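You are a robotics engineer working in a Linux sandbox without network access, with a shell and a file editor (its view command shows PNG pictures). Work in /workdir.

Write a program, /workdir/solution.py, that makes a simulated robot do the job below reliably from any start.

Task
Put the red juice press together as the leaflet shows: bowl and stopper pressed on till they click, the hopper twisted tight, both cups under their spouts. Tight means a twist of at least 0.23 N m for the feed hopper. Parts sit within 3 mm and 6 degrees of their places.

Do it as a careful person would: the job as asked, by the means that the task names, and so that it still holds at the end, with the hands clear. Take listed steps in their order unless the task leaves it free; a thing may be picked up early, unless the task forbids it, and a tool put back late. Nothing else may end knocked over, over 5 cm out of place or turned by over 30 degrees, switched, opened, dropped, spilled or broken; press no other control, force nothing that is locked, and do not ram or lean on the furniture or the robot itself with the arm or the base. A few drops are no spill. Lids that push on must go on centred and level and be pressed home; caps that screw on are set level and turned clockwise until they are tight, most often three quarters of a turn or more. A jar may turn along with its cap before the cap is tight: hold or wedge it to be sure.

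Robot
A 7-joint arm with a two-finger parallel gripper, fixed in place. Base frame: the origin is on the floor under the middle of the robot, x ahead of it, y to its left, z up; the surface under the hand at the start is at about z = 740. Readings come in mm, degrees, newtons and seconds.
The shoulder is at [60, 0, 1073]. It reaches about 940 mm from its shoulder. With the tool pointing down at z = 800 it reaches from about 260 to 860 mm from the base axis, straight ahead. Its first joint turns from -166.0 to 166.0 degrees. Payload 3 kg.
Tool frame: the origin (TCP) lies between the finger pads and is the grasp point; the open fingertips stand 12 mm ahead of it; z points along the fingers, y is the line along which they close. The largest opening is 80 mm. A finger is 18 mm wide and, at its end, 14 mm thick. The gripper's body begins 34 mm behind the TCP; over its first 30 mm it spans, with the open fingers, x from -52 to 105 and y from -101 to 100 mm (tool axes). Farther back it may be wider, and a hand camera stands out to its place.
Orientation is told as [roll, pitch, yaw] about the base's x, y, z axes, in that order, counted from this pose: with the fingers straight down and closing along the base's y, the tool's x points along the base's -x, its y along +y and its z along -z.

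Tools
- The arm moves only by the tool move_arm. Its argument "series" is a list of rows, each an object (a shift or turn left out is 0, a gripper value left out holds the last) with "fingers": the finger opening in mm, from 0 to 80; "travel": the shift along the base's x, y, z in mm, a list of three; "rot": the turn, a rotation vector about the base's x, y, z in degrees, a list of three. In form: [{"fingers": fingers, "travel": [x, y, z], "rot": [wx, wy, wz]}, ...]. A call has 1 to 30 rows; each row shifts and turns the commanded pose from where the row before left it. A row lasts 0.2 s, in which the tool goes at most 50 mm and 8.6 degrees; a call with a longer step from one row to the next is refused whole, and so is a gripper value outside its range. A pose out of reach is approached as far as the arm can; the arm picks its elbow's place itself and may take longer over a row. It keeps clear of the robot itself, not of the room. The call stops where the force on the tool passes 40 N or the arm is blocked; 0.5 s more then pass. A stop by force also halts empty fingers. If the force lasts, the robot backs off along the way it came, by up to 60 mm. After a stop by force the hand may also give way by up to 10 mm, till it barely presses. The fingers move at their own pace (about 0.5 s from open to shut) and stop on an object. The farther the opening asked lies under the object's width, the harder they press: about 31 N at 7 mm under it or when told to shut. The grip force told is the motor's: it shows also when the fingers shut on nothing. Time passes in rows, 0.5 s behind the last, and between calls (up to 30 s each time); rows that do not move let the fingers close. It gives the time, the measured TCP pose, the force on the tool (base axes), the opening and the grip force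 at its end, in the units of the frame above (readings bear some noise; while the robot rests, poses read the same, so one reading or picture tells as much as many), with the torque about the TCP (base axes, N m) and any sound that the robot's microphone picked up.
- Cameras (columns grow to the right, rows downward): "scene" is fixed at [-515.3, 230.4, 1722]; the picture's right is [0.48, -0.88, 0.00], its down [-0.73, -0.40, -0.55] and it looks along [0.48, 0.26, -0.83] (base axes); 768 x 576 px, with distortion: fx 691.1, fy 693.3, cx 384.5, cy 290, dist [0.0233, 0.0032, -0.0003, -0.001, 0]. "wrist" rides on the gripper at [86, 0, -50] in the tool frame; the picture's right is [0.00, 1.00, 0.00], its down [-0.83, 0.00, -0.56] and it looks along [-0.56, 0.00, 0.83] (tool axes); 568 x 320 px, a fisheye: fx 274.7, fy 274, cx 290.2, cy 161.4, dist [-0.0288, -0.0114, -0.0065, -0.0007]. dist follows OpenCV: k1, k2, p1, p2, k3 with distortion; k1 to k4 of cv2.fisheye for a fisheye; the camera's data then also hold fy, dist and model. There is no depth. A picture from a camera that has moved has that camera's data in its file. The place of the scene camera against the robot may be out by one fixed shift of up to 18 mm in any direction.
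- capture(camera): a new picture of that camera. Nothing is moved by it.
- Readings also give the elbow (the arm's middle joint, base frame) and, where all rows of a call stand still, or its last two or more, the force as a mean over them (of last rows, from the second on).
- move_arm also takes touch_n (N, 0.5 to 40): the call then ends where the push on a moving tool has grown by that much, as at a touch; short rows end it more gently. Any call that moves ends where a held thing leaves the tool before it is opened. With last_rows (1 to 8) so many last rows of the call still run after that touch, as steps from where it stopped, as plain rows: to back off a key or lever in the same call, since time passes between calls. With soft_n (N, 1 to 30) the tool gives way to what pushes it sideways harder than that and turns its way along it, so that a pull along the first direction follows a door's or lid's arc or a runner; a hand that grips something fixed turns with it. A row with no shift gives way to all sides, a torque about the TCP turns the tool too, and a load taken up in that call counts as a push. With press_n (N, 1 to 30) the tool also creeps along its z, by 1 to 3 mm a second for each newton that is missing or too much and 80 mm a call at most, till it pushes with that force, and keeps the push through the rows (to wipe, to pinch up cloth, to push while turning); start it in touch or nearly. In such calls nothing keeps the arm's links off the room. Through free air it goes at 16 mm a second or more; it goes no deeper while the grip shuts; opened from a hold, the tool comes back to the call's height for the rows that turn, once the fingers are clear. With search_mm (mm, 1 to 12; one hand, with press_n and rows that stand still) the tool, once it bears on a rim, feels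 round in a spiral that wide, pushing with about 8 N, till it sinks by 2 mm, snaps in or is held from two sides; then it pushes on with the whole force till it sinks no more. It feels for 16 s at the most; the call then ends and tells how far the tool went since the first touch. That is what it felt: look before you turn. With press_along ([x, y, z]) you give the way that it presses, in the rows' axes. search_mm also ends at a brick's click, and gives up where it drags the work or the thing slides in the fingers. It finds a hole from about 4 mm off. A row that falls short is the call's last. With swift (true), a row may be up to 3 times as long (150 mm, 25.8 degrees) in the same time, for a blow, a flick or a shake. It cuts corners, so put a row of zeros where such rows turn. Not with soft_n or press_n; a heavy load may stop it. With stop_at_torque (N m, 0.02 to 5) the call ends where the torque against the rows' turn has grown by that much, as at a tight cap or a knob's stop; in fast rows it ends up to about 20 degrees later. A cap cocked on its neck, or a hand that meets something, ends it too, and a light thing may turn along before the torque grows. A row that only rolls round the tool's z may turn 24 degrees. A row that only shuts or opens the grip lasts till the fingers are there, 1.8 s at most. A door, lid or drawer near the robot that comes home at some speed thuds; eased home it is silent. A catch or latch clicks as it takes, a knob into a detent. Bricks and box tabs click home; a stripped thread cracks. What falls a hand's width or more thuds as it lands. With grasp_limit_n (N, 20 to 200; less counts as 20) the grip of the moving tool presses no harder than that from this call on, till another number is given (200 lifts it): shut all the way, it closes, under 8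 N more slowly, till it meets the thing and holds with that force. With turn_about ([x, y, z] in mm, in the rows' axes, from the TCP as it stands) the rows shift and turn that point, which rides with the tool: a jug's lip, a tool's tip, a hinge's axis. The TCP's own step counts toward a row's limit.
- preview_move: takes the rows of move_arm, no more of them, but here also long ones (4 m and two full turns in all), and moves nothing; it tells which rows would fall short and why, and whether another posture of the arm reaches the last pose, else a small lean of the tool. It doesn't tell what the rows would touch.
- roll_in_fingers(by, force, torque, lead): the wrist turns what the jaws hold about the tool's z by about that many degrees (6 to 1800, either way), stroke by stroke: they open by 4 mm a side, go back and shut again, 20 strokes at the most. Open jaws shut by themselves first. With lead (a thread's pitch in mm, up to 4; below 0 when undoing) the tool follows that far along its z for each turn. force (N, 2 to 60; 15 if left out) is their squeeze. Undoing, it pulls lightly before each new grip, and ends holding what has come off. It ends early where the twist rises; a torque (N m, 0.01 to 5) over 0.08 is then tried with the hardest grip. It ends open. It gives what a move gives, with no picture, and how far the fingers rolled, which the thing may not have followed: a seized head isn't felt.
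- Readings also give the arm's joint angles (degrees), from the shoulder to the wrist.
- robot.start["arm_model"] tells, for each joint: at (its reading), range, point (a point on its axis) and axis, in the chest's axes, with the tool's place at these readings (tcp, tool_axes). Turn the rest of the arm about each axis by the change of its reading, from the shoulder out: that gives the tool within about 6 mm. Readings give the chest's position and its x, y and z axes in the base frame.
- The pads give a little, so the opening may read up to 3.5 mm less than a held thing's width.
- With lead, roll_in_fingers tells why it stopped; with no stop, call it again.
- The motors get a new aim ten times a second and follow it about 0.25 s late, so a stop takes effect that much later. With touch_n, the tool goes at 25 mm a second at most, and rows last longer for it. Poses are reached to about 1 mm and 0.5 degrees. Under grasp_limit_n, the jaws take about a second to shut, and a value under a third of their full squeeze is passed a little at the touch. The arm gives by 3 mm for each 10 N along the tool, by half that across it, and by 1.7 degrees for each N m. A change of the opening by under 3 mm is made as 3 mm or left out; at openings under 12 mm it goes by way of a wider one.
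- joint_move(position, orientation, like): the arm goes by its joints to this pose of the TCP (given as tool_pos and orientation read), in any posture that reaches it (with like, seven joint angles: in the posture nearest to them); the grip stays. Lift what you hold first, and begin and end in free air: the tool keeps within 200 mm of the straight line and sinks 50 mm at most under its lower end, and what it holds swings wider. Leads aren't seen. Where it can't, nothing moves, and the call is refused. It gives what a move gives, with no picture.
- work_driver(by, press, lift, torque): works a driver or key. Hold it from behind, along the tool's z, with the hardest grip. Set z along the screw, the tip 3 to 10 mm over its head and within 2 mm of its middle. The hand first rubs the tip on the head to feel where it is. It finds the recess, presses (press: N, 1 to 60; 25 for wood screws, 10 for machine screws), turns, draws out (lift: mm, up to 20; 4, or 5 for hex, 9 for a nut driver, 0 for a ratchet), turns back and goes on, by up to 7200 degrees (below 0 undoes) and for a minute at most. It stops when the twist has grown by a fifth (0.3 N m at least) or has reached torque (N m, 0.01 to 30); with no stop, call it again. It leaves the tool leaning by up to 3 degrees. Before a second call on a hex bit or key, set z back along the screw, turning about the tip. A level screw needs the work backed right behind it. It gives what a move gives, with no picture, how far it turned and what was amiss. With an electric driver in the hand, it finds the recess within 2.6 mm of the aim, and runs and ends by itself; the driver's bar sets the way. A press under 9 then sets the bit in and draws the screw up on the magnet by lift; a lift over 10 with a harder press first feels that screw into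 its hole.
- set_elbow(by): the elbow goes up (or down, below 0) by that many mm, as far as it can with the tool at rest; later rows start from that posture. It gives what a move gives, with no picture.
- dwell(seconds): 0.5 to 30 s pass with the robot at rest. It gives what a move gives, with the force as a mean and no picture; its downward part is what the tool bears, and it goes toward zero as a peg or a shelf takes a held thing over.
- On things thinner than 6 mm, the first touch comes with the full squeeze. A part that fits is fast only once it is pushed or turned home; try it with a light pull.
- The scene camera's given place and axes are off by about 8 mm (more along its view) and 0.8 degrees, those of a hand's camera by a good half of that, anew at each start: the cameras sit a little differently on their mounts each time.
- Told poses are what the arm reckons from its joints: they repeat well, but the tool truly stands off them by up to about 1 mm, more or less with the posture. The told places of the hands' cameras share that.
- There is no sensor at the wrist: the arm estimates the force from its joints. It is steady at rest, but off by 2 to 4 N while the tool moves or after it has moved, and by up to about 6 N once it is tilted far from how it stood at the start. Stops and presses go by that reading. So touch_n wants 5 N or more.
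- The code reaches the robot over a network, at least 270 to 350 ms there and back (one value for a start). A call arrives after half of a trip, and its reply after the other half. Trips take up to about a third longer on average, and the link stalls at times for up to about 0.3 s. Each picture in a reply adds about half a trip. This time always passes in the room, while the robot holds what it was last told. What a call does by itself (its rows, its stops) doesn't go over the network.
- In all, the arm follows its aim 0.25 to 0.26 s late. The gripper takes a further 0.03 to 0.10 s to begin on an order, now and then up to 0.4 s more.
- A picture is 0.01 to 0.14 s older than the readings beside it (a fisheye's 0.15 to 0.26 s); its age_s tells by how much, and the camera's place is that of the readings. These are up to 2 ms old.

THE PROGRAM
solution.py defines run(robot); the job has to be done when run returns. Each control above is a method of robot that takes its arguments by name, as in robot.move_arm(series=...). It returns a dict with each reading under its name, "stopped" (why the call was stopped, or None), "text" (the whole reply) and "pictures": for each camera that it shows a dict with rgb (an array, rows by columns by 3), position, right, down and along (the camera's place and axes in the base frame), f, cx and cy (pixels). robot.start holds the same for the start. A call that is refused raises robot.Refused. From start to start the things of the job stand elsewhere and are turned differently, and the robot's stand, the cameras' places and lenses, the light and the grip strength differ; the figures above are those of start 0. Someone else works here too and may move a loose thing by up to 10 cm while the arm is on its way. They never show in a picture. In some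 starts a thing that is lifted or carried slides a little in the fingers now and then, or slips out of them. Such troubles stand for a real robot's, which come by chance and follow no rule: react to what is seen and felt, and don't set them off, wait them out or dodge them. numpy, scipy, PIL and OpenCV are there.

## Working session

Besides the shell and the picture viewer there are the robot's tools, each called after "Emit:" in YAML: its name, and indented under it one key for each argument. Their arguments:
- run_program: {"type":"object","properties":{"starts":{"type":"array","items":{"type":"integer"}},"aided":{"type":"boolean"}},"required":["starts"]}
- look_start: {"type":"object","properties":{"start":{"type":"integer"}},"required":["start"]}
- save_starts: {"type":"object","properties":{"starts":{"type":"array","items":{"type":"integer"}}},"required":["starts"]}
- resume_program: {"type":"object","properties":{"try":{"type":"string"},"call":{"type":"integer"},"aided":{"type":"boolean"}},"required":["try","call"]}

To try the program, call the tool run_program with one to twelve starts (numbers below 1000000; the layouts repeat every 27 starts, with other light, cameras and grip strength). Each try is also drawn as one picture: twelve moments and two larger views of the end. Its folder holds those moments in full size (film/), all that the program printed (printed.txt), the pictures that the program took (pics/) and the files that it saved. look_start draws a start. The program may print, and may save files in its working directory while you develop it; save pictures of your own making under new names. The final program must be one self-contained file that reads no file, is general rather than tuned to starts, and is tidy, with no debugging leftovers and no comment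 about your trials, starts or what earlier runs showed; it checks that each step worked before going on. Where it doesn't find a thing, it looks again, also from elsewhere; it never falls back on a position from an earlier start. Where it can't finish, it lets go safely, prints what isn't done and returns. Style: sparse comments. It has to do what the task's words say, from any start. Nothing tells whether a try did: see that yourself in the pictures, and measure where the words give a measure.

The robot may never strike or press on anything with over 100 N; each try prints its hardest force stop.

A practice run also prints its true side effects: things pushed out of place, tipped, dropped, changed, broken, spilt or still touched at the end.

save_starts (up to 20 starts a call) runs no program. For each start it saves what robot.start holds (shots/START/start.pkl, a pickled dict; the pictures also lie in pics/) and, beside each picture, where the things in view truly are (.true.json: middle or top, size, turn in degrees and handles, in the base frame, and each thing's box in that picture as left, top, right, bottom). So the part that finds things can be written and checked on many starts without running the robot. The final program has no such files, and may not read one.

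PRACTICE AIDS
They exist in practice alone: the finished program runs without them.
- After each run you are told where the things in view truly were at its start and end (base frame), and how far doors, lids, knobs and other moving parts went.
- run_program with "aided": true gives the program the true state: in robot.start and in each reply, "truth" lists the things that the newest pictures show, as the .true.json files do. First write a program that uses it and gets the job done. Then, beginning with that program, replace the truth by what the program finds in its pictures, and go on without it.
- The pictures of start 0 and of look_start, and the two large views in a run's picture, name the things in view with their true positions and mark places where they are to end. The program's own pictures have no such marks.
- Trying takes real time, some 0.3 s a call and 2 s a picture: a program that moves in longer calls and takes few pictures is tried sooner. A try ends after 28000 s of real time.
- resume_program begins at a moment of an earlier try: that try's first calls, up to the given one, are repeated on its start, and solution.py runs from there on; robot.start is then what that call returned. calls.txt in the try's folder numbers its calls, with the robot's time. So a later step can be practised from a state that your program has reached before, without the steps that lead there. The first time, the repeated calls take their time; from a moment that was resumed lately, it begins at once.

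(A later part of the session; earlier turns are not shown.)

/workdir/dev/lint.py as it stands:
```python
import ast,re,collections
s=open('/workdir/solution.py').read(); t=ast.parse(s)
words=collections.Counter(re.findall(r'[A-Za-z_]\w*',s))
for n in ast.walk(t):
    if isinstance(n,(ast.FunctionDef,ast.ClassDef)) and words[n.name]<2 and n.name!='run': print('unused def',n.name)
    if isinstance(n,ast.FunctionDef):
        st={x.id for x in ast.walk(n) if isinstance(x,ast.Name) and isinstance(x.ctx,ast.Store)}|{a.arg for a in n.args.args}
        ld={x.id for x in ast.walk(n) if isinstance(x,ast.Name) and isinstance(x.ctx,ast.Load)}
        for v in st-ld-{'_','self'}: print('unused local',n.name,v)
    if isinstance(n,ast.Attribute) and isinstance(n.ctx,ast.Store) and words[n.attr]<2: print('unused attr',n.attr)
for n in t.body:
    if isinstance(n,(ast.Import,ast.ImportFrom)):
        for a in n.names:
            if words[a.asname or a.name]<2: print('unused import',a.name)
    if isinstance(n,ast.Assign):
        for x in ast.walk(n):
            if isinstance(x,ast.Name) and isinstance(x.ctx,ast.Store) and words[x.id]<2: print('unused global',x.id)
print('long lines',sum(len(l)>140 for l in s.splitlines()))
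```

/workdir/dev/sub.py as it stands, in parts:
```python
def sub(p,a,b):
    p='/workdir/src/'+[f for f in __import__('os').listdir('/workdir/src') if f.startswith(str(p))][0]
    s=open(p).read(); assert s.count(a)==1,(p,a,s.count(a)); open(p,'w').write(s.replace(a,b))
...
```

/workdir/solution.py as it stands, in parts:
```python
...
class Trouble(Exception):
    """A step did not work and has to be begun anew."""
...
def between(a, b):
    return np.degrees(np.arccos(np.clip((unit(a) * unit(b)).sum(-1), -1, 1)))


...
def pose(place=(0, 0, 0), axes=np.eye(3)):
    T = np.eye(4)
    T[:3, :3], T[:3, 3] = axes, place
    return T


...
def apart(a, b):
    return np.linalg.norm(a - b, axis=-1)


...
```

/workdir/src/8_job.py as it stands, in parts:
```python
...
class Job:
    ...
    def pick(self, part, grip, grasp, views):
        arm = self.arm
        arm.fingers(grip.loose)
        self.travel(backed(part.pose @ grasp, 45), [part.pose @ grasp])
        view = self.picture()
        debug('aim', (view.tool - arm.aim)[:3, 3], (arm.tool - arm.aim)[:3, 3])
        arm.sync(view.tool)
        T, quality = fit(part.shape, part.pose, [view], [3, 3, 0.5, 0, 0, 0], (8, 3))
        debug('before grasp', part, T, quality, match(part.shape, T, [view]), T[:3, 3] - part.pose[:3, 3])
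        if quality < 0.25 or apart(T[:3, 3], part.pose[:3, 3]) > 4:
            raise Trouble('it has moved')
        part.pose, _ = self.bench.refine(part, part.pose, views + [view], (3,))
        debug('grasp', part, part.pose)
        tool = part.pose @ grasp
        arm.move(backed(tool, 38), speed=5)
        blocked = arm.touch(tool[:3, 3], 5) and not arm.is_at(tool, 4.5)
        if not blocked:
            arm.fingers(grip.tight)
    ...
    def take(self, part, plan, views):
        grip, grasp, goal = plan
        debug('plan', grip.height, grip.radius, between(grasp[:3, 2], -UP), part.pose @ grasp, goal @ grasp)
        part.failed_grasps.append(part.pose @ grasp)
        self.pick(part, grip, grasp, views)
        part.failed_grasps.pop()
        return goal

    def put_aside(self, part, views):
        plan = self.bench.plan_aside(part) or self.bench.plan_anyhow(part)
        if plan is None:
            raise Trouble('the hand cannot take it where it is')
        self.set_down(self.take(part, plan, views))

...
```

```bash
cd /workdir && sed -n 310,335p src/8_job.py && cat src/7_bench.py src/6_parts.py
```

```text
        arm, part = self.arm, self.held
        part.pose, self.held, arm.held_width = arm.tool @ self.in_hand, None, None
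        arm.fingers(self.grip.loose)
        arm.sync(arm.tool)
        arm.move(backed(arm.aim, 45), speed=12)

    def height_over(self, goal):
        return (self.arm.tool @ self.in_hand)[2, 3] - goal[2, 3]

    def bring(self, goal, height):
        """Holds the part that high over the goal; gives the picture taken there."""
        self.travel(shifted(goal, UP * height) @ inverse(self.in_hand), [goal @ inverse(self.in_hand)])
        return self.inspect()

    def square_up(self, goal, height):
        tool = goal @ inverse(self.in_hand)
        if not np.isfinite(self.bench.judge_places(self.held, self.grip, shifted(tool, UP * 4)[None], 0)[0]):
            raise Trouble('it has slid too far in the fingers')
        self.arm.move(shifted(tool, UP * height), speed=10)

    def lower(self, goal, force=6, least=-12):
        """Lowers the part till it touches, or to the least height; tells how high it is then over the goal."""
        place = self.arm.aim[:3, 3] - UP * ((self.arm.aim @ self.in_hand - goal)[2, 3] - least)
        self.arm.touch(place, 1 if self.held.clicks else 3, force)
        debug('lowered', self.height_over(goal), self.arm.force, bool(self.arm.reply['stopped']))
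        return self.height_over(goal)


# ---------------------------------------------------------------- what stands where

def best_of(scored):
    return max(scored, key=lambda entry: entry[0])


def alike(stances, stance):
    return [max(tilt, stance[0]) < 30 or (tilt == stance[0] and abs(wrap(towards - stance[1])) < 50) for tilt, towards in stances]


class Bench:
    def __init__(self, kinematics):
        self.kinematics, self.area = kinematics, None
        self.motor, self.leaflet, self.parts = Part('motor', MOTOR), Part('leaflet', LEAFLET), leaflet_steps()
        self.bowl, self.hopper, self.pusher, self.stopper = (p for p in self.parts if p.shape in (BOWL, HOPPER, PUSHER, STOPPER))

    def things(self, but=None):
        return [thing for thing in (self.motor, self.leaflet, *self.parts) if thing.pose is not None and thing is not but]

    def seat(self, part):
        return self.motor.pose @ part.seat

    def is_on_press(self, part):
        return part.pose is not None and apart(part.middle[:2], self.seat(part)[:2, 3]) < 25

    def shift_motor(self, T):
        for part in self.parts:
            if self.is_on_press(part):
                part.pose = T @ inverse(self.motor.pose) @ part.pose
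        self.motor.pose = T

    def fence(self, points):
        """The hand keeps over the area between the shoulder and these points, as walls may stand beyond it."""
        self.area = ConvexHull(np.vstack([points, self.kinematics.shoulder])[:, :2]).equations

    def outside(self, points):
        return (points[..., :2] @ self.area[:, :2].T + self.area[:, 2]).max(-1)

    def clearance(self, points, but=None, most=40):
        """For each set of points, how near it comes to any thing."""
        nearest = np.full(points.shape[:-1], most, np.float32)
        low, high = points.min(-2), points.max(-2)
        for thing in self.things(but):
            middle, size = thing.middle, thing.shape.size + most
            for i in np.flatnonzero(apart(np.clip(middle, low, high), middle) < size):
                near = apart(points[i], middle) < size
                distance = thing.shape.distance(carry(inverse(thing.pose), points[i, near]))
                nearest[i, near] = np.minimum(nearest[i, near], distance)
        return nearest.min(-1)

    def arm_room(self, joints, but=None):
        return self.clearance(self.kinematics.links(joints), but, FOREARM_RADIUS + 50) - FOREARM_RADIUS

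    def judge(self, tools, body, but=None, floor=BOARD, room=2.5, rise=0):
        """The cost of each tool pose; infinite if it is out of reach, also when raised, or the body has no room."""
        cost, lean = np.full(len(tools), np.inf), between(tools[:, :3, 2], -UP)
        lowest = tools[:, 2, 3] + (tools[:, 2, :3] @ body.T).min(1)
        good = np.flatnonzero((lean < 52) & (lowest > floor + 1))
        if len(good):
            raised = tools[good] + np.outer([0, 0, rise, 0], [0, 0, 0, 1])
            joints, spare = self.kinematics.solve(np.vstack([tools[good], raised]))
            spare = spare.reshape(2, -1).min(0)
            good, joints, spare = (a[spare > 0] for a in (good, joints[:len(good)], spare))
        if len(good):
            points = carry(np.float32(tools[good]), body)
            clear, beside = self.clearance(points, but, room + 14), self.arm_room(joints, but)
            out = np.maximum(self.outside(points[:, ::7]).max(1), self.outside(self.kinematics.links(joints)).max(1) + FOREARM_RADIUS)
            allowed = (clear > room) & (beside > 15) & (out < 165 + np.maximum(self.outside(tools[good, :3, 3]), 0))
            low = 3 * np.maximum(floor + 3.5 - lowest[good], 0) + np.maximum(BOARD + 2 - lowest[good], 0)
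            costs = ((lean[good] / 15) ** 2 + (room + 14 - clear) / 4 + (50 - beside) / 10 + np.maximum(12 - spare, 0) / 4
                     + np.maximum(out - 60, 0) / 12 + low)
            cost[good] = np.where(allowed, costs, np.inf)
        return cost

    def viewpoints(self, point, count, distance, body, subject=None, aside=0.0):
        """Tool poses from which the camera sees the point from different sides."""
        bearing, tools, costs = heading(point - self.kinematics.shoulder), [], []
        for yaw, lean, further in product(range(-90, 200, 30), (-14, 0, 14), (0, 60, 140)):
            R = tool_axes(bearing + yaw, lean)
            sight = R @ unit(CAMERA[:3, 2] + [0, aside, 0])
            tools.append(pose(point - (distance + further) * sight - R @ CAMERA[:3, 3], R))
            costs.append(further / 35)
        tools = np.array(tools)
        eyes = carry(tools, CAMERA[None, :3, 3])
        sights = eyes[:, 0] - point
        costs = costs + self.judge(tools, body, floor=850, room=25) + np.where(self.outside(carry(tools, body[::7])).max(1) > 90, np.inf, 0)
        if subject:
            target = subject.middle + subject.shape.middle / 2
            costs += 7 * (self.clearance(target + (eyes - target) * np.linspace(0.1, 1, 40)[:, None], subject) < 4)
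        chosen = []
        while len(chosen) < count and np.isfinite(costs).any():
            chosen.append(costs.argmin())
            costs += 8 * np.exp(-(between(sights, sights[chosen[-1]]) / 35) ** 2)
            costs[chosen[-1]] = np.inf
        return [tools[i] for i in sorted(chosen)]

    def detect(self, part, views, centre, reach, any_way_up=True, ruled_out=()):
        """The best match for the part within reach of the centre, as a score and a pose."""
        shape, shifts = part.plain, grid(80, 8)
        stances = [(0, 0)]
        if any_way_up:
            stances += [(tilt, h) for tilt in (15, *part.rests) for h in range(0, 360, {15: 60, 180: 360}.get(tilt, 20))]
        tiles = grid(reach + 70, 160) + [*centre[:2], 745]
        tiles = tiles[apart(tiles[:, :2], self.kinematics.shoulder[:2]) < 1020]
        if not len(tiles):
            return 0.0, None
        places = (tiles[:, None] + shifts).reshape(-1, 3)
        scores = np.array([np.concatenate([scan(shape, shifted(shape.resting(*stance), tile), shifts, views, 3) for tile in tiles])
                           for stance in stances])
        scores[:, (apart(places[:, :2], centre[:2]) > reach) | ~self.is_free(part, places + shape.middle)] = 0
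        for place in ruled_out:
            scores[:, apart(places[:, :2], place[:2]) < 30] = 0
        found, least = [(0.0, None)], max(0.55 * scores.max(), 0.04)
        for attempt in range(12):
            which, where = np.unravel_index((scores if attempt else scores[:1]).argmax(), scores.shape)
            if scores[which, where] > (least if attempt else 0.04) and (attempt < 5 or best_of(found)[0] < 0.15):
                scores[np.ix_(alike(stances, stances[which]), apart(places, places[where]) < 30)] = 0
                found.append(self.settle(part, views, places[where], *stances[which]))
        score, T = best_of(found)
        if score and any_way_up:
            place = np.r_[carry(T, shape.middle)[:2], 745]
            scores = np.array([scan(shape, shifted(shape.resting(*stance), place), grid(12, 2) + UP * z, views, 2).max()
                               for stance in stances for z in (-4, 3)]).reshape(-1, 2).max(1)
            scores += [tilt % 180 == 0 for tilt, _ in stances]
            for _ in range(4):
                stance = stances[scores.argmax()]
                scores[alike(stances, stance)] = 0
                found.append(self.settle(part, views, place, *stance))
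        return best_of(found)

    def is_free(self, part, places):
        """Where the middle of a loose part may be: not at the robot, inside another part or behind the leaflet."""
        free = np.hypot(*places[:, :2].T) > 290
        for other in self.parts:
            if other is not part and other.pose is not None:
                free &= apart(places, other.middle) > 0.55 * other.shape.size
        if self.leaflet.pose is not None:
            free &= (np.abs(carry(inverse(self.leaflet.pose), places)[:, :2] - [0, 80]) > [220, 170]).any(1)
        return free

    def plausible(self, part, T):
        """How far a match there is believed."""
        middle, skin = carry(T, part.plain.middle), carry(T, part.plain.skin[::5])
        sunk = skin[:, 2].min() < TABLE - 8 or MOTOR.distance(carry(inverse(self.motor.pose), skin)).min() < -4
        if sunk or not self.is_free(part, middle[None])[0]:
            return 0.0
        return 0.6 if apart(middle[:2], self.motor.middle[:2]) < 100 else 1.0

    def settle(self, part, views, place, tilt, towards):
        """The score and the exact pose of a part that lies about so."""
        shape, tilt = part.plain, tilt * (tilt > 30)
        if tilt % 180:
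            stances = [(tilt + more, towards + by, z) for more, by, z in product((-7, 0, 7), (-10, 0, 10), (TABLE, BOARD))]
        else:
            stances = [(tilt, 0, TABLE), (tilt, 0, BOARD)]
            stances += [(tilt + more, h, TABLE) for more in (8, 17) if more > shape.least_tilt for h in range(0, 360, 45)]
        _, T = best_match(shape, [shifted(shape.resting(t, h), [*place[:2], z]) for t, h, z in stances], grid(12, 3), views, 2)
        T, quality = self.refine(part, self.spin(part, T, views), nearest_views(views, place, 6))
        # The head of an upturned stopper alone passes for an upright one; an upright bowl passes for an upturned one.
        weight = {STOPPER: 2.9, PLAIN_BOWL: 1.6}.get(shape, 2) if T[2, 2] < -0.9 else 2
        score = max(match(either, T, views) for either in {shape, part.shape})
        return weight * quality * score * self.plausible(part, T), T

    @staticmethod
    def spin(part, T, views):
        """Finds the turn round its own axis of a part that is not round."""
        if part.shape.is_round:
            return T
        return best_match(part.shape, [T @ pose(axes=rz(yaw)) for yaw in range(0, 360, 10)], grid(3, 3), views, 2)[1]

    def detect_on_press(self, part, views):
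        """The score and the pose of the part in its seat or, if that matches clearly better, cocked or caught above it."""
        seat, middle = self.seat(part), pose(part.plain.middle)
        cocked = [seat @ middle @ pose(axes=turn(polar(tilt, towards))) @ inverse(middle)
                  for tilt, towards in [(0, 0), *product((10, 22), range(0, 360, 45))]]
        shifts = np.vstack([grid(12, 3) + UP * z for z in range(3, part.entry + 16, 3)])
        found = []
        for T, play, weight in ((seat, 1, 1), (best_match(part.plain, cocked, shifts, views, 2)[1], 3, 0.7)):
            T, quality = fit(part.shape, self.spin(part, T, views), views, [play] * 5 + [0 if part.shape.is_round else 5], (4, 3))
            if part.is_keyed:
                T, quality = fit_turn(part.shape, T, views)
            found.append((2 * weight * quality * match(part.shape, T, views), T))
            debug('on press', part, T, quality, found[-1][0])
        return best_of(found)

    def is_seated(self, part, T):
        off = inverse(self.seat(part)) @ T
        shift = carry(off, part.shape.middle) - part.shape.middle
        return (np.hypot(*shift[:2]) < 3 and abs(shift[2]) < (5.5 if part.shape is HOPPER else 3.5) and between(off[:3, 2], UP) < 5
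                and not (part.is_keyed and abs(heading(off[:3, 0])) > 4))

    @staticmethod
    def refine(part, T, views, reaches=(6, 3)):
        """Fits a loose part; one that is nearly level is taken to stand flat on the table or a board."""
        shape, twist = part.shape, 0 if part.shape.is_round else 5
        T, quality = fit(shape, T, views, [3, 3, 3, 4, 4, twist], reaches, frame=T[:3, :3])
        if part.is_keyed:
            T, quality = fit_turn(shape, T, views)
        up = UP * np.sign(T[2, 2])
        if between(T[:3, 2], up) < shape.least_tilt:
            axes, middle = turn(swing(T[:3, 2], up)) @ T[:3, :3], carry(T, shape.middle)
            level = TABLE if middle[2] - shape.middle[2] < (TABLE + BOARD) / 2 - 1 else BOARD
            if abs(middle[2] - shape.middle[2] - level) < 6:
                middle[2] = level + shape.middle[2]
            return fit(shape, pose(middle - axes @ shape.middle, axes), views, [3, 3, 0.3, 0, 0, twist], (3, 3))
        return T, quality

    def plan(self, part, goals, rise, steepest=180):
        """A grip, the tool's pose on the part and one of the goals, such that it can be taken and put there."""
        yaws = heading(part.pose[2, :3]) + np.arange(0, 360, 15)
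        holds = [(grip, lean, yaw) for grip, lean in part.holds if abs(lean) <= steepest for yaw in yaws]
        grasps = np.array([pose(axes=rz(yaw)) @ grip.grasp(lean) for grip, lean, yaw in holds])
        costs = np.array([grip.cost + (min(abs(lean), 45) / 20) ** 2 for grip, lean, _ in holds])
        tools = part.pose @ grasps
        costs += part.doubts(tools)
        floor, lift = carry(part.pose, part.shape.skin)[:, 2].min(), part.entry + 35 if self.is_on_press(part) else 120
        for grip in part.grips:
            these = np.array([hold[0] is grip for hold in holds])
            costs[these] += self.judge(tools[these], hand_skin(grip.loose), part, floor, rise=lift)
        order = [i for i in np.argsort(costs) if np.isfinite(costs[i])]
        if not part.is_keyed:
            order = list({holds[i][:2]: i for i in reversed(order)}.values())
            order.sort(key=costs.__getitem__)
        best, batch = (np.inf, None), 240 // max(len(goals), 1)
        for first in range(0, len(order) * bool(goals), batch):
            some = order[first:first + batch]
            if costs[some[0]] + min(extra for _, extra in goals) + 1 > best[0]:
                break
            for grip in {holds[i][0] for i in some}:
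                spins = {i: part.spin_for(grasps[i]) for i in some if holds[i][0] is grip}
                pairs = [(i, goal @ spin, extra) for i, spin in spins.items() for goal, extra in goals]
                totals = self.judge_places(part, grip, np.array([goal @ grasps[i] for i, goal, _ in pairs]), rise)
                totals += [costs[i] + extra for i, _, extra in pairs]
                i, goal, _ = pairs[totals.argmin()]
                best = min(best, (totals.min(), (grip, grasps[i], goal)), key=lambda entry: entry[0])
        return best[1]

    def judge_places(self, part, grip, tools, rise):
        tools = tools + np.outer([0, 0, 7 if part.shape is CAGE else 1, 0], [0, 0, 0, 1])
        return self.judge(tools, hand_skin(grip.loose), part, TABLE, rise=rise)

    def seat_goals(self, part):
        return [(self.seat(part) @ pose(axes=rz(yaw)), 0.0) for yaw in range(0, 360, 360 if part.is_keyed else 15)]

    def seats_in_reach(self, motor):
        """Whether the hand gets at the seats beside the axis, in their turn, with the motor standing so."""
        trial = copy(self)
        trial.motor, trial.parts = copy(self.motor), []
        trial.motor.pose = motor
        for part in self.parts:
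            if part.seat[:2, 3].any():
                grip = part.grips[0]
                grasps = [grip.grasp(lean) for hold, lean in part.holds if hold is grip and abs(lean) <= 35]
                tools = np.array([goal @ grasp for goal, _ in trial.seat_goals(part) for grasp in grasps])
                if not np.isfinite(trial.judge_places(part, grip, tools, part.entry + 40)).any():
                    return False
            trial.parts.append(copy(part))
            trial.parts[-1].pose = trial.seat(part)
        return True

    def free_places(self, part):
        """A few places on the table with room for the part, and their costs."""
        homes = np.array([p.home for p in self.parts if p.home is not None])[:, :2]
        edges = ConvexHull(np.vstack([homes, self.motor.middle[:2]])).equations
        places = grid(700, 35)[:, :2] + self.motor.pose[:2, 3]
        places = np.vstack([homes, places[(places @ edges[:, :2].T + edges[:, 2]).max(1) < -30]])
        room = self.clearance(np.insert(places, 2, BOARD + 20, 1)[:, None], part, 160) - part.shape.size
        costs = np.where(room > 10, np.maximum(90 - room, 0) / 20 + apart(places[:, None], homes).min(1) / 40
                         + ((apart(places, self.kinematics.shoulder[:2]) - 580) / 130) ** 2, np.inf)
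        for _ in range(4):
            if np.isfinite(costs).any():
                best = costs.argmin()
                yield np.r_[places[best], BOARD], costs[best]
                costs[apart(places, places[best]) < 80] = np.inf

    def rest_goals(self, part, tilt, short=0):
        """Poses on the table at that tilt, or so far short of it; a lying part should lie handy for being set up."""
        spots = [(pose(place, rz(h)), cost) for place, cost in self.free_places(part) for h in range(0, 360, 30)]
        onward = np.full(len(spots), 30.0 if tilt else 0.0)
        for grip, lean in part.holds:
            if tilt and spots and 40 <= lean <= 50 and not grip.inner:
                lying = [part.shape.resting(tilt, 0, yaw) @ grip.grasp(lean) for yaw in (0, 180)]
                tools = np.array([spot @ tool for spot, _ in spots for tool in lying])
                costs = self.judge(tools, hand_skin(grip.loose), part, TABLE + 6, 10, 120)
                onward = np.minimum(onward, costs.reshape(-1, 2).min(1))
        stances = [part.shape.resting(tilt + short, 0, yaw) for yaw in ((0, 180) if tilt + short else (0,))]
        return [(spot @ stance, cost + more) for (spot, cost), more in zip(spots, onward) for stance in stances]

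    def plan_aside(self, part):
        """A plan for putting the part down, upright or as near to that as the hand can turn it in one go."""
        tilt = between(part.pose[:3, 2], UP)
        rests = [(0, share * part.shape.safe_tilt) for share in (0, 0.5, 1)]
        rests += [(rest, short) for rest in part.rests for short in (0, 12, 24) if rest + short < min(tilt + 15, 180)]
        return next(filter(None, (self.plan(part, self.rest_goals(part, *rest), 60) for rest in rests)), None)

    def plan_anyhow(self, part):
        """Where no proper grip has room, any hold will do that gets the part into the open as it lies."""
        shape, rest = part.plain, self.rest_goals(part, between(part.pose[:3, 2], UP))
        goals = [goal @ pose(axes=rz(heading(goal[2, :3]) - heading(part.pose[2, :3]))) for goal, _ in rest]
        holds = np.array(list(product((0.3, 1, 1.7), range(0, 360, 15), range(-50, 51, 10), (4, 10, 20))))
        tools = np.array([backed(pose(carry(part.pose, share * shape.middle), tool_axes(heading(part.pose[:3, 2]) + yaw, lean)), back)
                          for share, yaw, lean, back in holds])
        grasps, floor, options = inverse(part.pose) @ tools, carry(part.pose, shape.skin)[:, 2].min(), []
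        costs = 6 * np.abs(holds[:, 0] - 1) + 3 * np.abs(np.sin(np.radians(2 * holds[:, 1]))) + holds[:, 3] / 4 + part.doubts(tools)
        for grip in (Grip(0, width, play=0.7 * width) for width in (16, 36, 60)):
            fits = shape.distance(carry(grasps, np.linspace((0, -grip.width / 2, 9), (0, grip.width / 2, 9), 30))).min(1) < -1
            for by in (0, 10, 20):
                fits[fits] = shape.distance(carry(backed(grasps[fits], by), hand_skin(grip.loose))).min(1) > 2
            totals = costs[fits] + self.judge(tools[fits], hand_skin(grip.loose), part, floor, 1.5, 120)
            options += [(total, grip, grasp) for total, grasp in zip(totals, grasps[fits]) if np.isfinite(total)]
        for _, grip, grasp in sorted(options, key=lambda option: option[0])[:20 * bool(goals)]:
            totals = self.judge_places(part, grip, goals @ grasp, 60) + [extra for _, extra in rest]
            if np.isfinite(totals).any():
                return grip, grasp, goals[totals.argmin()]


# ---------------------------------------------------------------- the parts

class Grip:
    """A place on a part for the pads, which meet it so far ahead of the TCP. Inner grips spread the fingers."""

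    def __init__(self, height, width, cost=0.0, radius=0.0, ahead=0.0, inner=False, play=3.5):
        self.height, self.width, self.cost, self.radius, self.ahead, self.inner = height, width, cost, radius, ahead, inner
        self.play, self.loose = play, width - 22 if inner else min(80, width + 20)
        self.tight = min(80, width + 9) if inner else 0

    def grasp(self, lean):
        return backed(pose((0, self.radius, self.height), tool_axes(0, lean)), self.ahead)

    def suits(self, shape, lean):
        T = self.grasp(lean)
        coming = min(shape.distance(carry(backed(T, by), hand_skin(self.loose, 3))).min() for by in (0, 8, 16, 28))
        holding = shape.distance(carry(T, hand_skin(self.width + (-9 if self.inner else 7), 3))).min()
        return coming > 2 and holding > 0 and (abs(lean) <= 25 or not self.inner)


class Part:
    """The seat is its place on the motor; it comes into that from so far above. Rests are the tilts that it can lie at."""

    def __init__(self, name, shape, seat=(0, 0, 0), entry=0, grips=(), rests=(), plain=None):
        self.name, self.shape, self.seat, self.entry, self.grips, self.rests = name, shape, pose(seat), entry, grips, rests
        self.plain, self.is_keyed = plain or shape, shape is BOWL
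        self.rim = {BOWL: 2, STRAINER: 4, AUGER: 17, STOPPER: 5}.get(shape, entry)
        self.pose, self.home, self.lost_at, self.seated, self.failed_grasps, self.misses = None, None, None, False, [], 0
        self.clicks = shape in (BOWL, STOPPER)
        self.is_fast = not self.clicks and shape is not HOPPER

    @property
    def middle(self):
        return carry(self.pose, self.shape.middle)

    @property
    def least_score(self):
        """The longer it is missed, the poorer a match will do."""
        return max(0.1 - 0.012 * self.misses, 0.05)

    @cached_property
    def holds(self):
        leans = np.r_[-170:-50:10, -50:50:5, 50:181:10]
        return [(grip, lean) for grip in self.grips for lean in leans if grip.suits(self.plain, lean)]

    def doubts(self, tools):
        """A cost for the tool poses that are like a grasp that has failed."""
        return 8 * sum((between(tools[:, :3, 2], tool[:3, 2]) < 12) & (np.abs(tools[:, :3, 1] @ tool[:3, 1]) > 0.9)
                       for tool in self.failed_grasps)

    def spin_for(self, grasp):
        """The turn round its own axis, if that is free, which brings the pads onto the y axis of a goal."""
        return pose(axes=rz(0 if self.is_keyed else 90 - heading(grasp[:3, 1])))


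def wall_grips(height, radius, thickness, cost, ahead=3):
    return [Grip(height, thickness, cost, side * radius, ahead) for side in (-1, 1)]


def leaflet_steps():
    cup = [Grip(49, 55.6), Grip(57, 56.2, 0.7), Grip(64, 56.4, 1.5), Grip(36, 54.6, 1), Grip(10, 52.6, 4)]
    bowl = [Grip(74, 75.8, ahead=6, inner=True), Grip(75, 75.8, 1, ahead=7, inner=True), *wall_grips(75, 53.9, 3.2, 8)]
    cage = [Grip(62, 65.9, ahead=5, inner=True), *wall_grips(63, 48.6, 4.7, 8), *wall_grips(3, 48.6, 4.7, 10)]
    strainer = [Grip(69, 51, ahead=3.5, inner=True), *wall_grips(69, 42.1, 6.2, 8), Grip(12, 69, 10, ahead=4)]
    auger = [Grip(66, 13.5, ahead=4), Grip(67, 13.5, 1, ahead=6), Grip(22, 55, 6, ahead=4)]
    pusher = [Grip(73, 26.8, ahead=4), Grip(74, 26.8, 1, ahead=6), Grip(30, 38.6, 5), Grip(8, 38.6, 6)]
    stopper = [Grip(19, 17.6, ahead=3.5), Grip(19, 17.6, 3, ahead=6), Grip(12.5, 17.6, 6, ahead=10.5)]
    return [
        Part('juice cup', JUICE_CUP, (*GREEN_RING, 12), 7, cup, (88, 180)),
        Part('pulp cup', PULP_CUP, (*GREY_RING, 12), 7, cup, (88, 180)),
        Part('bowl', BOWL, (0, 0, 98), 30, bowl, (90, 180), PLAIN_BOWL),
        Part('wiper cage', CAGE, (0, 0, 103), 77, cage, (90, 180)),
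        Part('strainer', STRAINER, (0, 0, 103), 77, strainer, (79, 180)),
        Part('auger', AUGER, (0, 0, 111), 69, auger, (70, 90, 116), PLAIN_AUGER),
        Part('hopper', HOPPER, (0, 0, 172), 10, [Grip(54, 48.3), Grip(70, 55, 6, ahead=3)], (118,)),
        Part('pusher', PUSHER, (0, 0, 188), 58, pusher, (80, 130, 180)),
        Part('stopper', STOPPER, (*SOCKET, 117), 8, stopper, (90, 180))]
```

```bash
cd /workdir && cat dev/final.sh dev/build.sh dev/sub.py dev/drops.py dev/d.sh; cat src/5_arm.py
```

```text
cd /workdir; cat src/*.py | grep -vE '^\s*debug\(' > solution.py; python dev/lint.py; python -c "import ast;ast.parse(open('solution.py').read())"; grep -n debug solution.py; wc solution.py
cd /workdir; cat src/*.py dev/harness.py $1 > solution.py; python -m pyflakes solution.py 2>/dev/null; python -c "import ast;ast.parse(open('solution.py').read())"
def sub(p,a,b):
    p='/workdir/src/'+[f for f in __import__('os').listdir('/workdir/src') if f.startswith(str(p))][0]
    s=open(p).read(); assert s.count(a)==1,(p,a,s.count(a)); open(p,'w').write(s.replace(a,b))
def between_(p,a,b,new):
    p='/workdir/src/'+[f for f in __import__('os').listdir('/workdir/src') if f.startswith(str(p))][0]
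    s=open(p).read(); i=s.index(a); j=s.index(b,i) if b else len(s); open(p,'w').write(s[:i]+new+s[j:])
_follow=Job.follow; _dropped=set()
def _follow2(self,way,goal):
    part=self.held
    rng=np.random.default_rng(int(abs(self.arm.aim[0,3])*100))
    if part and not self.grip.inner and part.name not in _dropped and rng.uniform()<(0.8 if part.shape is STOPPER else 0.4):
        _dropped.add(part.name); arm=self.arm
        rows=arm.rows_to(way,25); rows=[dict(r) for r in rows[:min(30,int(rng.integers(6,max(7,len(rows)*0.85))))]]
        rows[-2]['fingers']=min(80.,arm.reply['opening']+10)
        arm.held_width=None; arm.note(self.robot.move_arm(series=rows)); arm.aim=arm.tool
        debug('DROP',part,arm.tool,carry(inverse(self.bench.motor.pose),arm.tool[:3,3]))
        raise Trouble('it slipped out of the fingers (test)')
    _follow(self,way,goal)
Job.follow=_follow2
grep -v -E "short:|neighbour|survey|motor|aim |leaflet|calibrated|on press|ELBOW|as seen|] grasp" $1/debug.txt | sed -E 's/ +/ /g; s/\[ /[/g; s/ p[0-9]+ [0-9]+s c[0-9]+//' | cut -c1-150 | head -${2:-50}


# ---------------------------------------------------------------- the arm

class Kinematics:
    def __init__(self, start):
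        model, chest = start['arm_model'], np.array(start['chest axes']).T
        self.zero, self.range = np.array(model['at']), np.array(model['range'])
        self.points = np.array(model['point']) @ chest.T + start['chest position']
        self.axes = unit(np.array(model['axis']) @ chest.T)
        self.tcp = chest @ model['tcp'] + start['chest position']
        self.tool = chest @ np.array(model['tool_axes']).T
        self.shoulder = self.points[0]

    def forward(self, joints):
        R, t, points, axes = np.tile(np.eye(3), (len(joints), 1, 1)), np.zeros((len(joints), 3)), [], []
        for point, axis, angle in zip(self.points, self.axes, (joints - self.zero).T):
            points.append(R @ point + t)
            axes.append(R @ axis)
            R = R @ turn(angle[:, None] * axis)
            t = points[-1] - R @ point
        return R @ self.tcp + t, R @ self.tool, np.stack(points, 1), np.stack(axes, 1)

    def links(self, joints):
        tcp, tool, points, axes = self.forward(joints)
        forearm = points[:, 5, None] - FOREARM[:, :1] * axes[:, 4, None] + FOREARM[:, 1:] * axes[:, 5, None]
        return np.concatenate([forearm, tcp[:, None] - tool[:, None, :, 2] * [[200], [250]]], 1)

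    def solve(self, poses):
        """Elbow-up postures for the poses, and how many degrees each has to spare (below 0: out of reach)."""
        place, axes = poses[:, :3, 3], poses[:, :3, :3]
        joints = np.tile([0.0, 25, 0, 105, 0, 50, 0], (len(poses), 1))
        joints[:, 0] = heading(place - self.shoulder)
        joints[:, 6] = wrap(joints[:, 0] - yaw_and_swing(axes)[0], -45)
        for step in range(24):
            tcp, tool, points, hinges = self.forward(joints)
            error = np.c_[(place - tcp) / 300, np.radians(turn_of(axes @ tool.transpose(0, 2, 1)))]
            J = np.concatenate([np.cross(hinges, tcp[:, None] - points) / 300, hinges], 2).transpose(0, 2, 1)
            pull = -np.radians(joints) * [0, 0, 0.5, 0, 0.15, 0, 0] * (step < 18)
            wanted = error[..., None] - J @ pull[..., None]
            move = pull + (J.transpose(0, 2, 1) @ np.linalg.solve(J @ J.transpose(0, 2, 1) + 2e-4 * np.eye(6), wanted))[..., 0]
            joints = joints + np.degrees(move * np.minimum(1, 0.4 / (np.abs(move).max(1, keepdims=True) + 1e-9)))
            joints[:, 3] = np.maximum(joints[:, 3], 30)
        low, high = self.range.T.copy()
        low[3:6], high[4] = (38, -100, 6), 100
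        spare = np.minimum(joints - low, high - joints).min(1) - 4
        return joints, np.where(np.linalg.norm(error, axis=1) < 0.005, spare, -90)


class Arm:
    def __init__(self, robot):
        self.robot, self.kinematics = robot, Kinematics(robot.start)
        self.reply, self.held_width, self.snaps, self.popped = robot.start, None, 0, False
        self.aim = self.tool

    @property
    def tool(self):
        axes = Rotation.from_euler('xyz', self.reply['orientation'], degrees=True).as_matrix()
        return pose(self.reply['tool_pos'], axes @ FINGERS_DOWN)

    @property
    def force(self):
        return np.array(self.reply['ft_force'])

    def bearing(self, place):
        return heading(place - self.kinematics.shoulder)

    def distance(self, place):
        return np.linalg.norm((place - self.kinematics.shoulder)[..., :2], axis=-1)

    def listen(self, reply):
        """A catch snaps as it takes and pops as it opens."""
        heard = str(reply.get('heard'))
        self.snaps += 'snap' in heard
        self.popped |= 'pop' in heard
        return reply

    def capture(self, camera):
        return self.listen(self.robot.capture(camera=camera))['pictures'][camera]

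    def note(self, reply):
        self.reply = self.listen(reply)
        if reply['stopped'] or any(key.startswith('out of reach') for key in reply):
            self.aim = self.tool
        if self.held_width is not None and ('left the tool' in str(reply['stopped']) or abs(reply['opening'] - self.held_width) > 2.8):
            self.held_width = None
            raise Trouble('it slipped out of the fingers')
        return reply['stopped']

    def rows_to(self, poses, speed):
        rows, last = [], self.aim
        for T in poses:
            shift, spin = T[:3, 3] - last[:3, 3], turn_of(T[:3, :3] @ last[:3, :3].T)
            # Far round to the side, the elbow needs time to keep clear of the robot's body.
            slower = 2 if abs(self.bearing(T[:3, 3])) > 105 else 1
            count = int(slower * max(np.linalg.norm(shift) / speed, np.linalg.norm(spin) / 8.5)) + 1
            rows += [{'travel': (shift / count).tolist(), 'rot': (spin / count).tolist()}] * count
            last = T
        return rows

    def move(self, *poses, speed=40, swerves=2, **options):
        """Goes straight from pose to pose; tells why it stopped, if it did."""
        rows = self.rows_to(poses, speed)
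        self.aim = poses[-1]
        for first in range(0, len(rows), 30):
            if self.note(self.robot.move_arm(series=rows[first:first + 30], **options)):
                break
        if swerves and "robot's body" in str(self.reply['stopped']):
            # Lowering the elbow swings the forearm away from the robot's mast.
            self.note(self.robot.set_elbow(by=-30))
            nearest = np.argmin([max(self.offset(T)) for T in poses])
            return self.move(*poses[nearest:], speed=speed, swerves=swerves - 1, **options)
        return self.reply['stopped']

    def touch(self, place, speed, force=6):
        """Goes straight for the place, without turning; tells whether something stopped it."""
        start, way = self.aim, unit(place - self.aim[:3, 3])
        stopped = self.move(pose(place, start[:3, :3]), speed=speed, touch_n=force)
        if "row's line" in str(stopped):
            self.aim = shifted(start, way * (way @ (self.tool - start)[:3, 3]))
        return bool(stopped)

    def sync(self, tool):
        """In free air the tool stands at its aim, so a reading corrects what is known of that."""
        share = 0.5 if self.is_at(self.aim, 1.5) else 1.0
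        spin = turn(share * turn_of(tool[:3, :3] @ self.aim[:3, :3].T))
        self.aim = pose((self.aim + share * (tool - self.aim))[:3, 3], spin @ self.aim[:3, :3])

    def raise_elbow(self):
        """The elbow drifts sideways over many moves, but the room for the forearm is judged with it up."""
        joints = np.array([self.reply['joint angles'], self.kinematics.solve(self.aim[None])[0][0]])
        elbows = self.kinematics.forward(joints)[2][:, 3]
        # With the upper arm near the vertical, this would turn the shoulder half round.
        if apart(*elbows) > 60 and joints[:, 1].min() > 15:
            self.note(self.robot.set_elbow(by=100))

    def fingers(self, opening):
        """Moves the fingers and waits till they rest."""
        for _ in range(4):
            before = self.reply['opening']
            self.note(self.robot.move_arm(series=[{'fingers': float(opening)}]))
            if min(abs(self.reply['opening'] - before), abs(self.reply['opening'] - opening)) < 0.6:
                break

    def pushing(self):
        """The way to press so that the yielding arm pushes straight down."""
        return unit(polar(-0.13, self.bearing(self.aim[:3, 3]), -1))

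    def bear_down(self, force):
        """Pushes down from a touch, up to that force or till a catch takes."""
        snaps, idle = self.snaps, self.force[2]
        for _ in range(12):
            missing = min(force + idle, 35) - self.force[2]
            if missing < 2 or self.snaps > snaps or self.move(shifted(self.aim, self.pushing() * min(missing / 2.6, 3)), speed=2):
                break
        debug('pressed', self.tool[2, 3], self.force, self.snaps > snaps, self.force @ polar(1, self.bearing(self.aim[:3, 3])), self.distance(self.aim[:3, 3]))

    def press_home(self):
        """Presses till the catch takes; if it has not, a light push is kept, as it may take when the grip opens."""
        start, snaps = self.aim, self.snaps
        self.bear_down(33)
        self.move(pose([*start[:2, 3], self.tool[2, 3] + (0.5 if self.snaps > snaps else -2.5)], start[:3, :3]), speed=5)

    def pull_up(self, height):
        goal = self.tool[2, 3] + height
        for _ in range(14):
            if self.tool[2, 3] > goal or self.move(shifted(self.aim, -2 * self.pushing()), speed=1):
                break

    def twist(self, angle, axis, force, torque, pace=3.0):
        """Turns the tool round an upright axis while it presses down; tells whether the torque stopped it."""
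        count = int(np.ceil(abs(angle) / pace))
        poses = [turned(self.aim, angle * (i + 1) / count, axis) for i in range(count)]
        stopped = self.move(*poses, press_n=force, press_along=self.pushing().tolist(), stop_at_torque=torque)
        debug('twisted', self.tool, self.force, self.reply['torque'], str(stopped)[:30])
        return 'torque' in str(stopped)

    def ease_off(self):
        """Takes the push off after a twist."""
        for _ in range(4):
            if self.force[2] > 4:
                self.move(shifted(self.aim, -self.pushing() * (self.force[2] - 1) / 2.4), speed=5)
        self.aim = self.tool

    def can_follow(self, poses):
        rows = self.rows_to(poses, 400)
        try:
            return 'would fall short' not in self.listen(self.robot.preview_move(series=self.merged(rows)))
        except self.robot.Refused:
            return False

    @staticmethod
    def merged(rows):
        """Joins equal rows into long ones."""
        groups = []
        for row in rows:
            if groups and groups[-1][0] is row:
                groups[-1][1] += 1
            else:
                groups.append([row, 1])
        return [{key: [v * count for v in row[key]] for key in row} for row, count in groups]

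    def arc(self, start, goal, fineness=1):
        """Poses on a curve round the shoulder, turning the way that the last joint allows."""
        ends, shoulder = [], self.kinematics.shoulder
        joint7 = self.reply['joint angles'][6]
        for T, middle in ((start, -joint7), (goal, 45)):
            yaw, tip = yaw_and_swing(T[:3, :3])
            bearing = self.bearing(T[:3, 3])
            ends.append(np.r_[self.distance(T[:3, 3]), bearing, T[2, 3], wrap(yaw - bearing, middle), tip])
        count = int(fineness * (np.abs(ends[1] - ends[0])[:4] / [120, 12, 120, 40]).max()) + 1
        return [pose(polar(*v[:3]) + shoulder * [1, 1, 0], turn(v[4:]) @ tool_axes(v[1] + v[3]))
                for v in np.linspace(*ends, count + 1)[1:]]

    def change_posture(self, T, like=None):
        angles = Rotation.from_matrix(T[:3, :3] @ FINGERS_DOWN).as_euler('xyz', degrees=True)
        options = {} if like is None else {'like': like.tolist()}
        try:
            reply = self.robot.joint_move(position=T[:3, 3].tolist(), orientation=angles.tolist(), **options)
        except self.robot.Refused:
            return False
        self.aim = T
        return not self.note(reply)

    def offset(self, T):
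        return apart(self.tool[:3, 3], T[:3, 3]), np.linalg.norm(turn_of(self.tool[:3, :3] @ T[:3, :3].T))

    def is_at(self, T, within):
        return max(self.offset(T)) < within
```

```bash
cd /workdir && python3 - <<'E'
exec(open('/workdir/dev/sub.py').read())
sub(8,"if quality < 0.25 or apart(T[:3, 3], part.pose[:3, 3]) > 4:","if quality < 0.16 or apart(T[:3, 3], part.pose[:3, 3]) > 4:")
sub(8,"        part.failed_grasps.pop()\n","        part.failed_grasps.clear()\n")
sub(8,"""        if plan is None:
            raise Trouble('the hand cannot take it where it is')""","""        if plan is None:
            part.failed_grasps.clear()
            raise Trouble('the hand cannot take it where it is')""")
sub(6,'''        """A cost for the tool poses that are like a grasp that has failed."""
        return 8 * sum((between(tools[:, :3, 2], tool[:3, 2]) < 12) & (np.abs(tools[:, :3, 1] @ tool[:3, 1]) > 0.9)
                       for tool in self.failed_grasps)
''','''        """A cost for the tool poses that are like a grasp that has failed; none is tried more than three times."""
        failures = sum((between(tools[:, :3, 2], tool[:3, 2]) < 12) & (np.abs(tools[:, :3, 1] @ tool[:3, 1]) > 0.9)
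                       for tool in self.failed_grasps)
        return np.where(failures < 3, 8.0 * failures, np.inf)
''')
E
sed -n 296,312p src/8_job.py; sh dev/final.sh; cp solution.py dev/final_v5.py
```

```text
        view = self.picture()
        T, quality = fit(part.shape, view.tool @ self.in_hand, [view], [1, 0.5, 1, 0, 0, 0], (6, 3), frame=tool[:3, :3])
        self.as_seen = inverse(view.tool) @ T
        if part.shape is HOPPER:
            self.twists, self.squint = 0, np.clip(carry(self.as_seen, UP * grip.height)[1], -0.5, 0.5)
        debug('as seen', part, T, quality, (self.as_seen - self.in_hand)[:3, 3])
        if arm.move(shifted(arm.aim, UP * 25), speed=8):
            raise Trouble('it is caught')
        if arm.reply['opening'] > arm.held_width + 0.6:
            self.lower(part.pose)
            self.let_go()
            raise Trouble('it slides in the fingers')

    def let_go(self):
        arm, part = self.arm, self.held
        part.pose, self.held, arm.held_width = arm.tool @ self.in_hand, None, None
        arm.fingers(self.grip.loose)
long lines 0
 1716 10693 89768 solution.py
```

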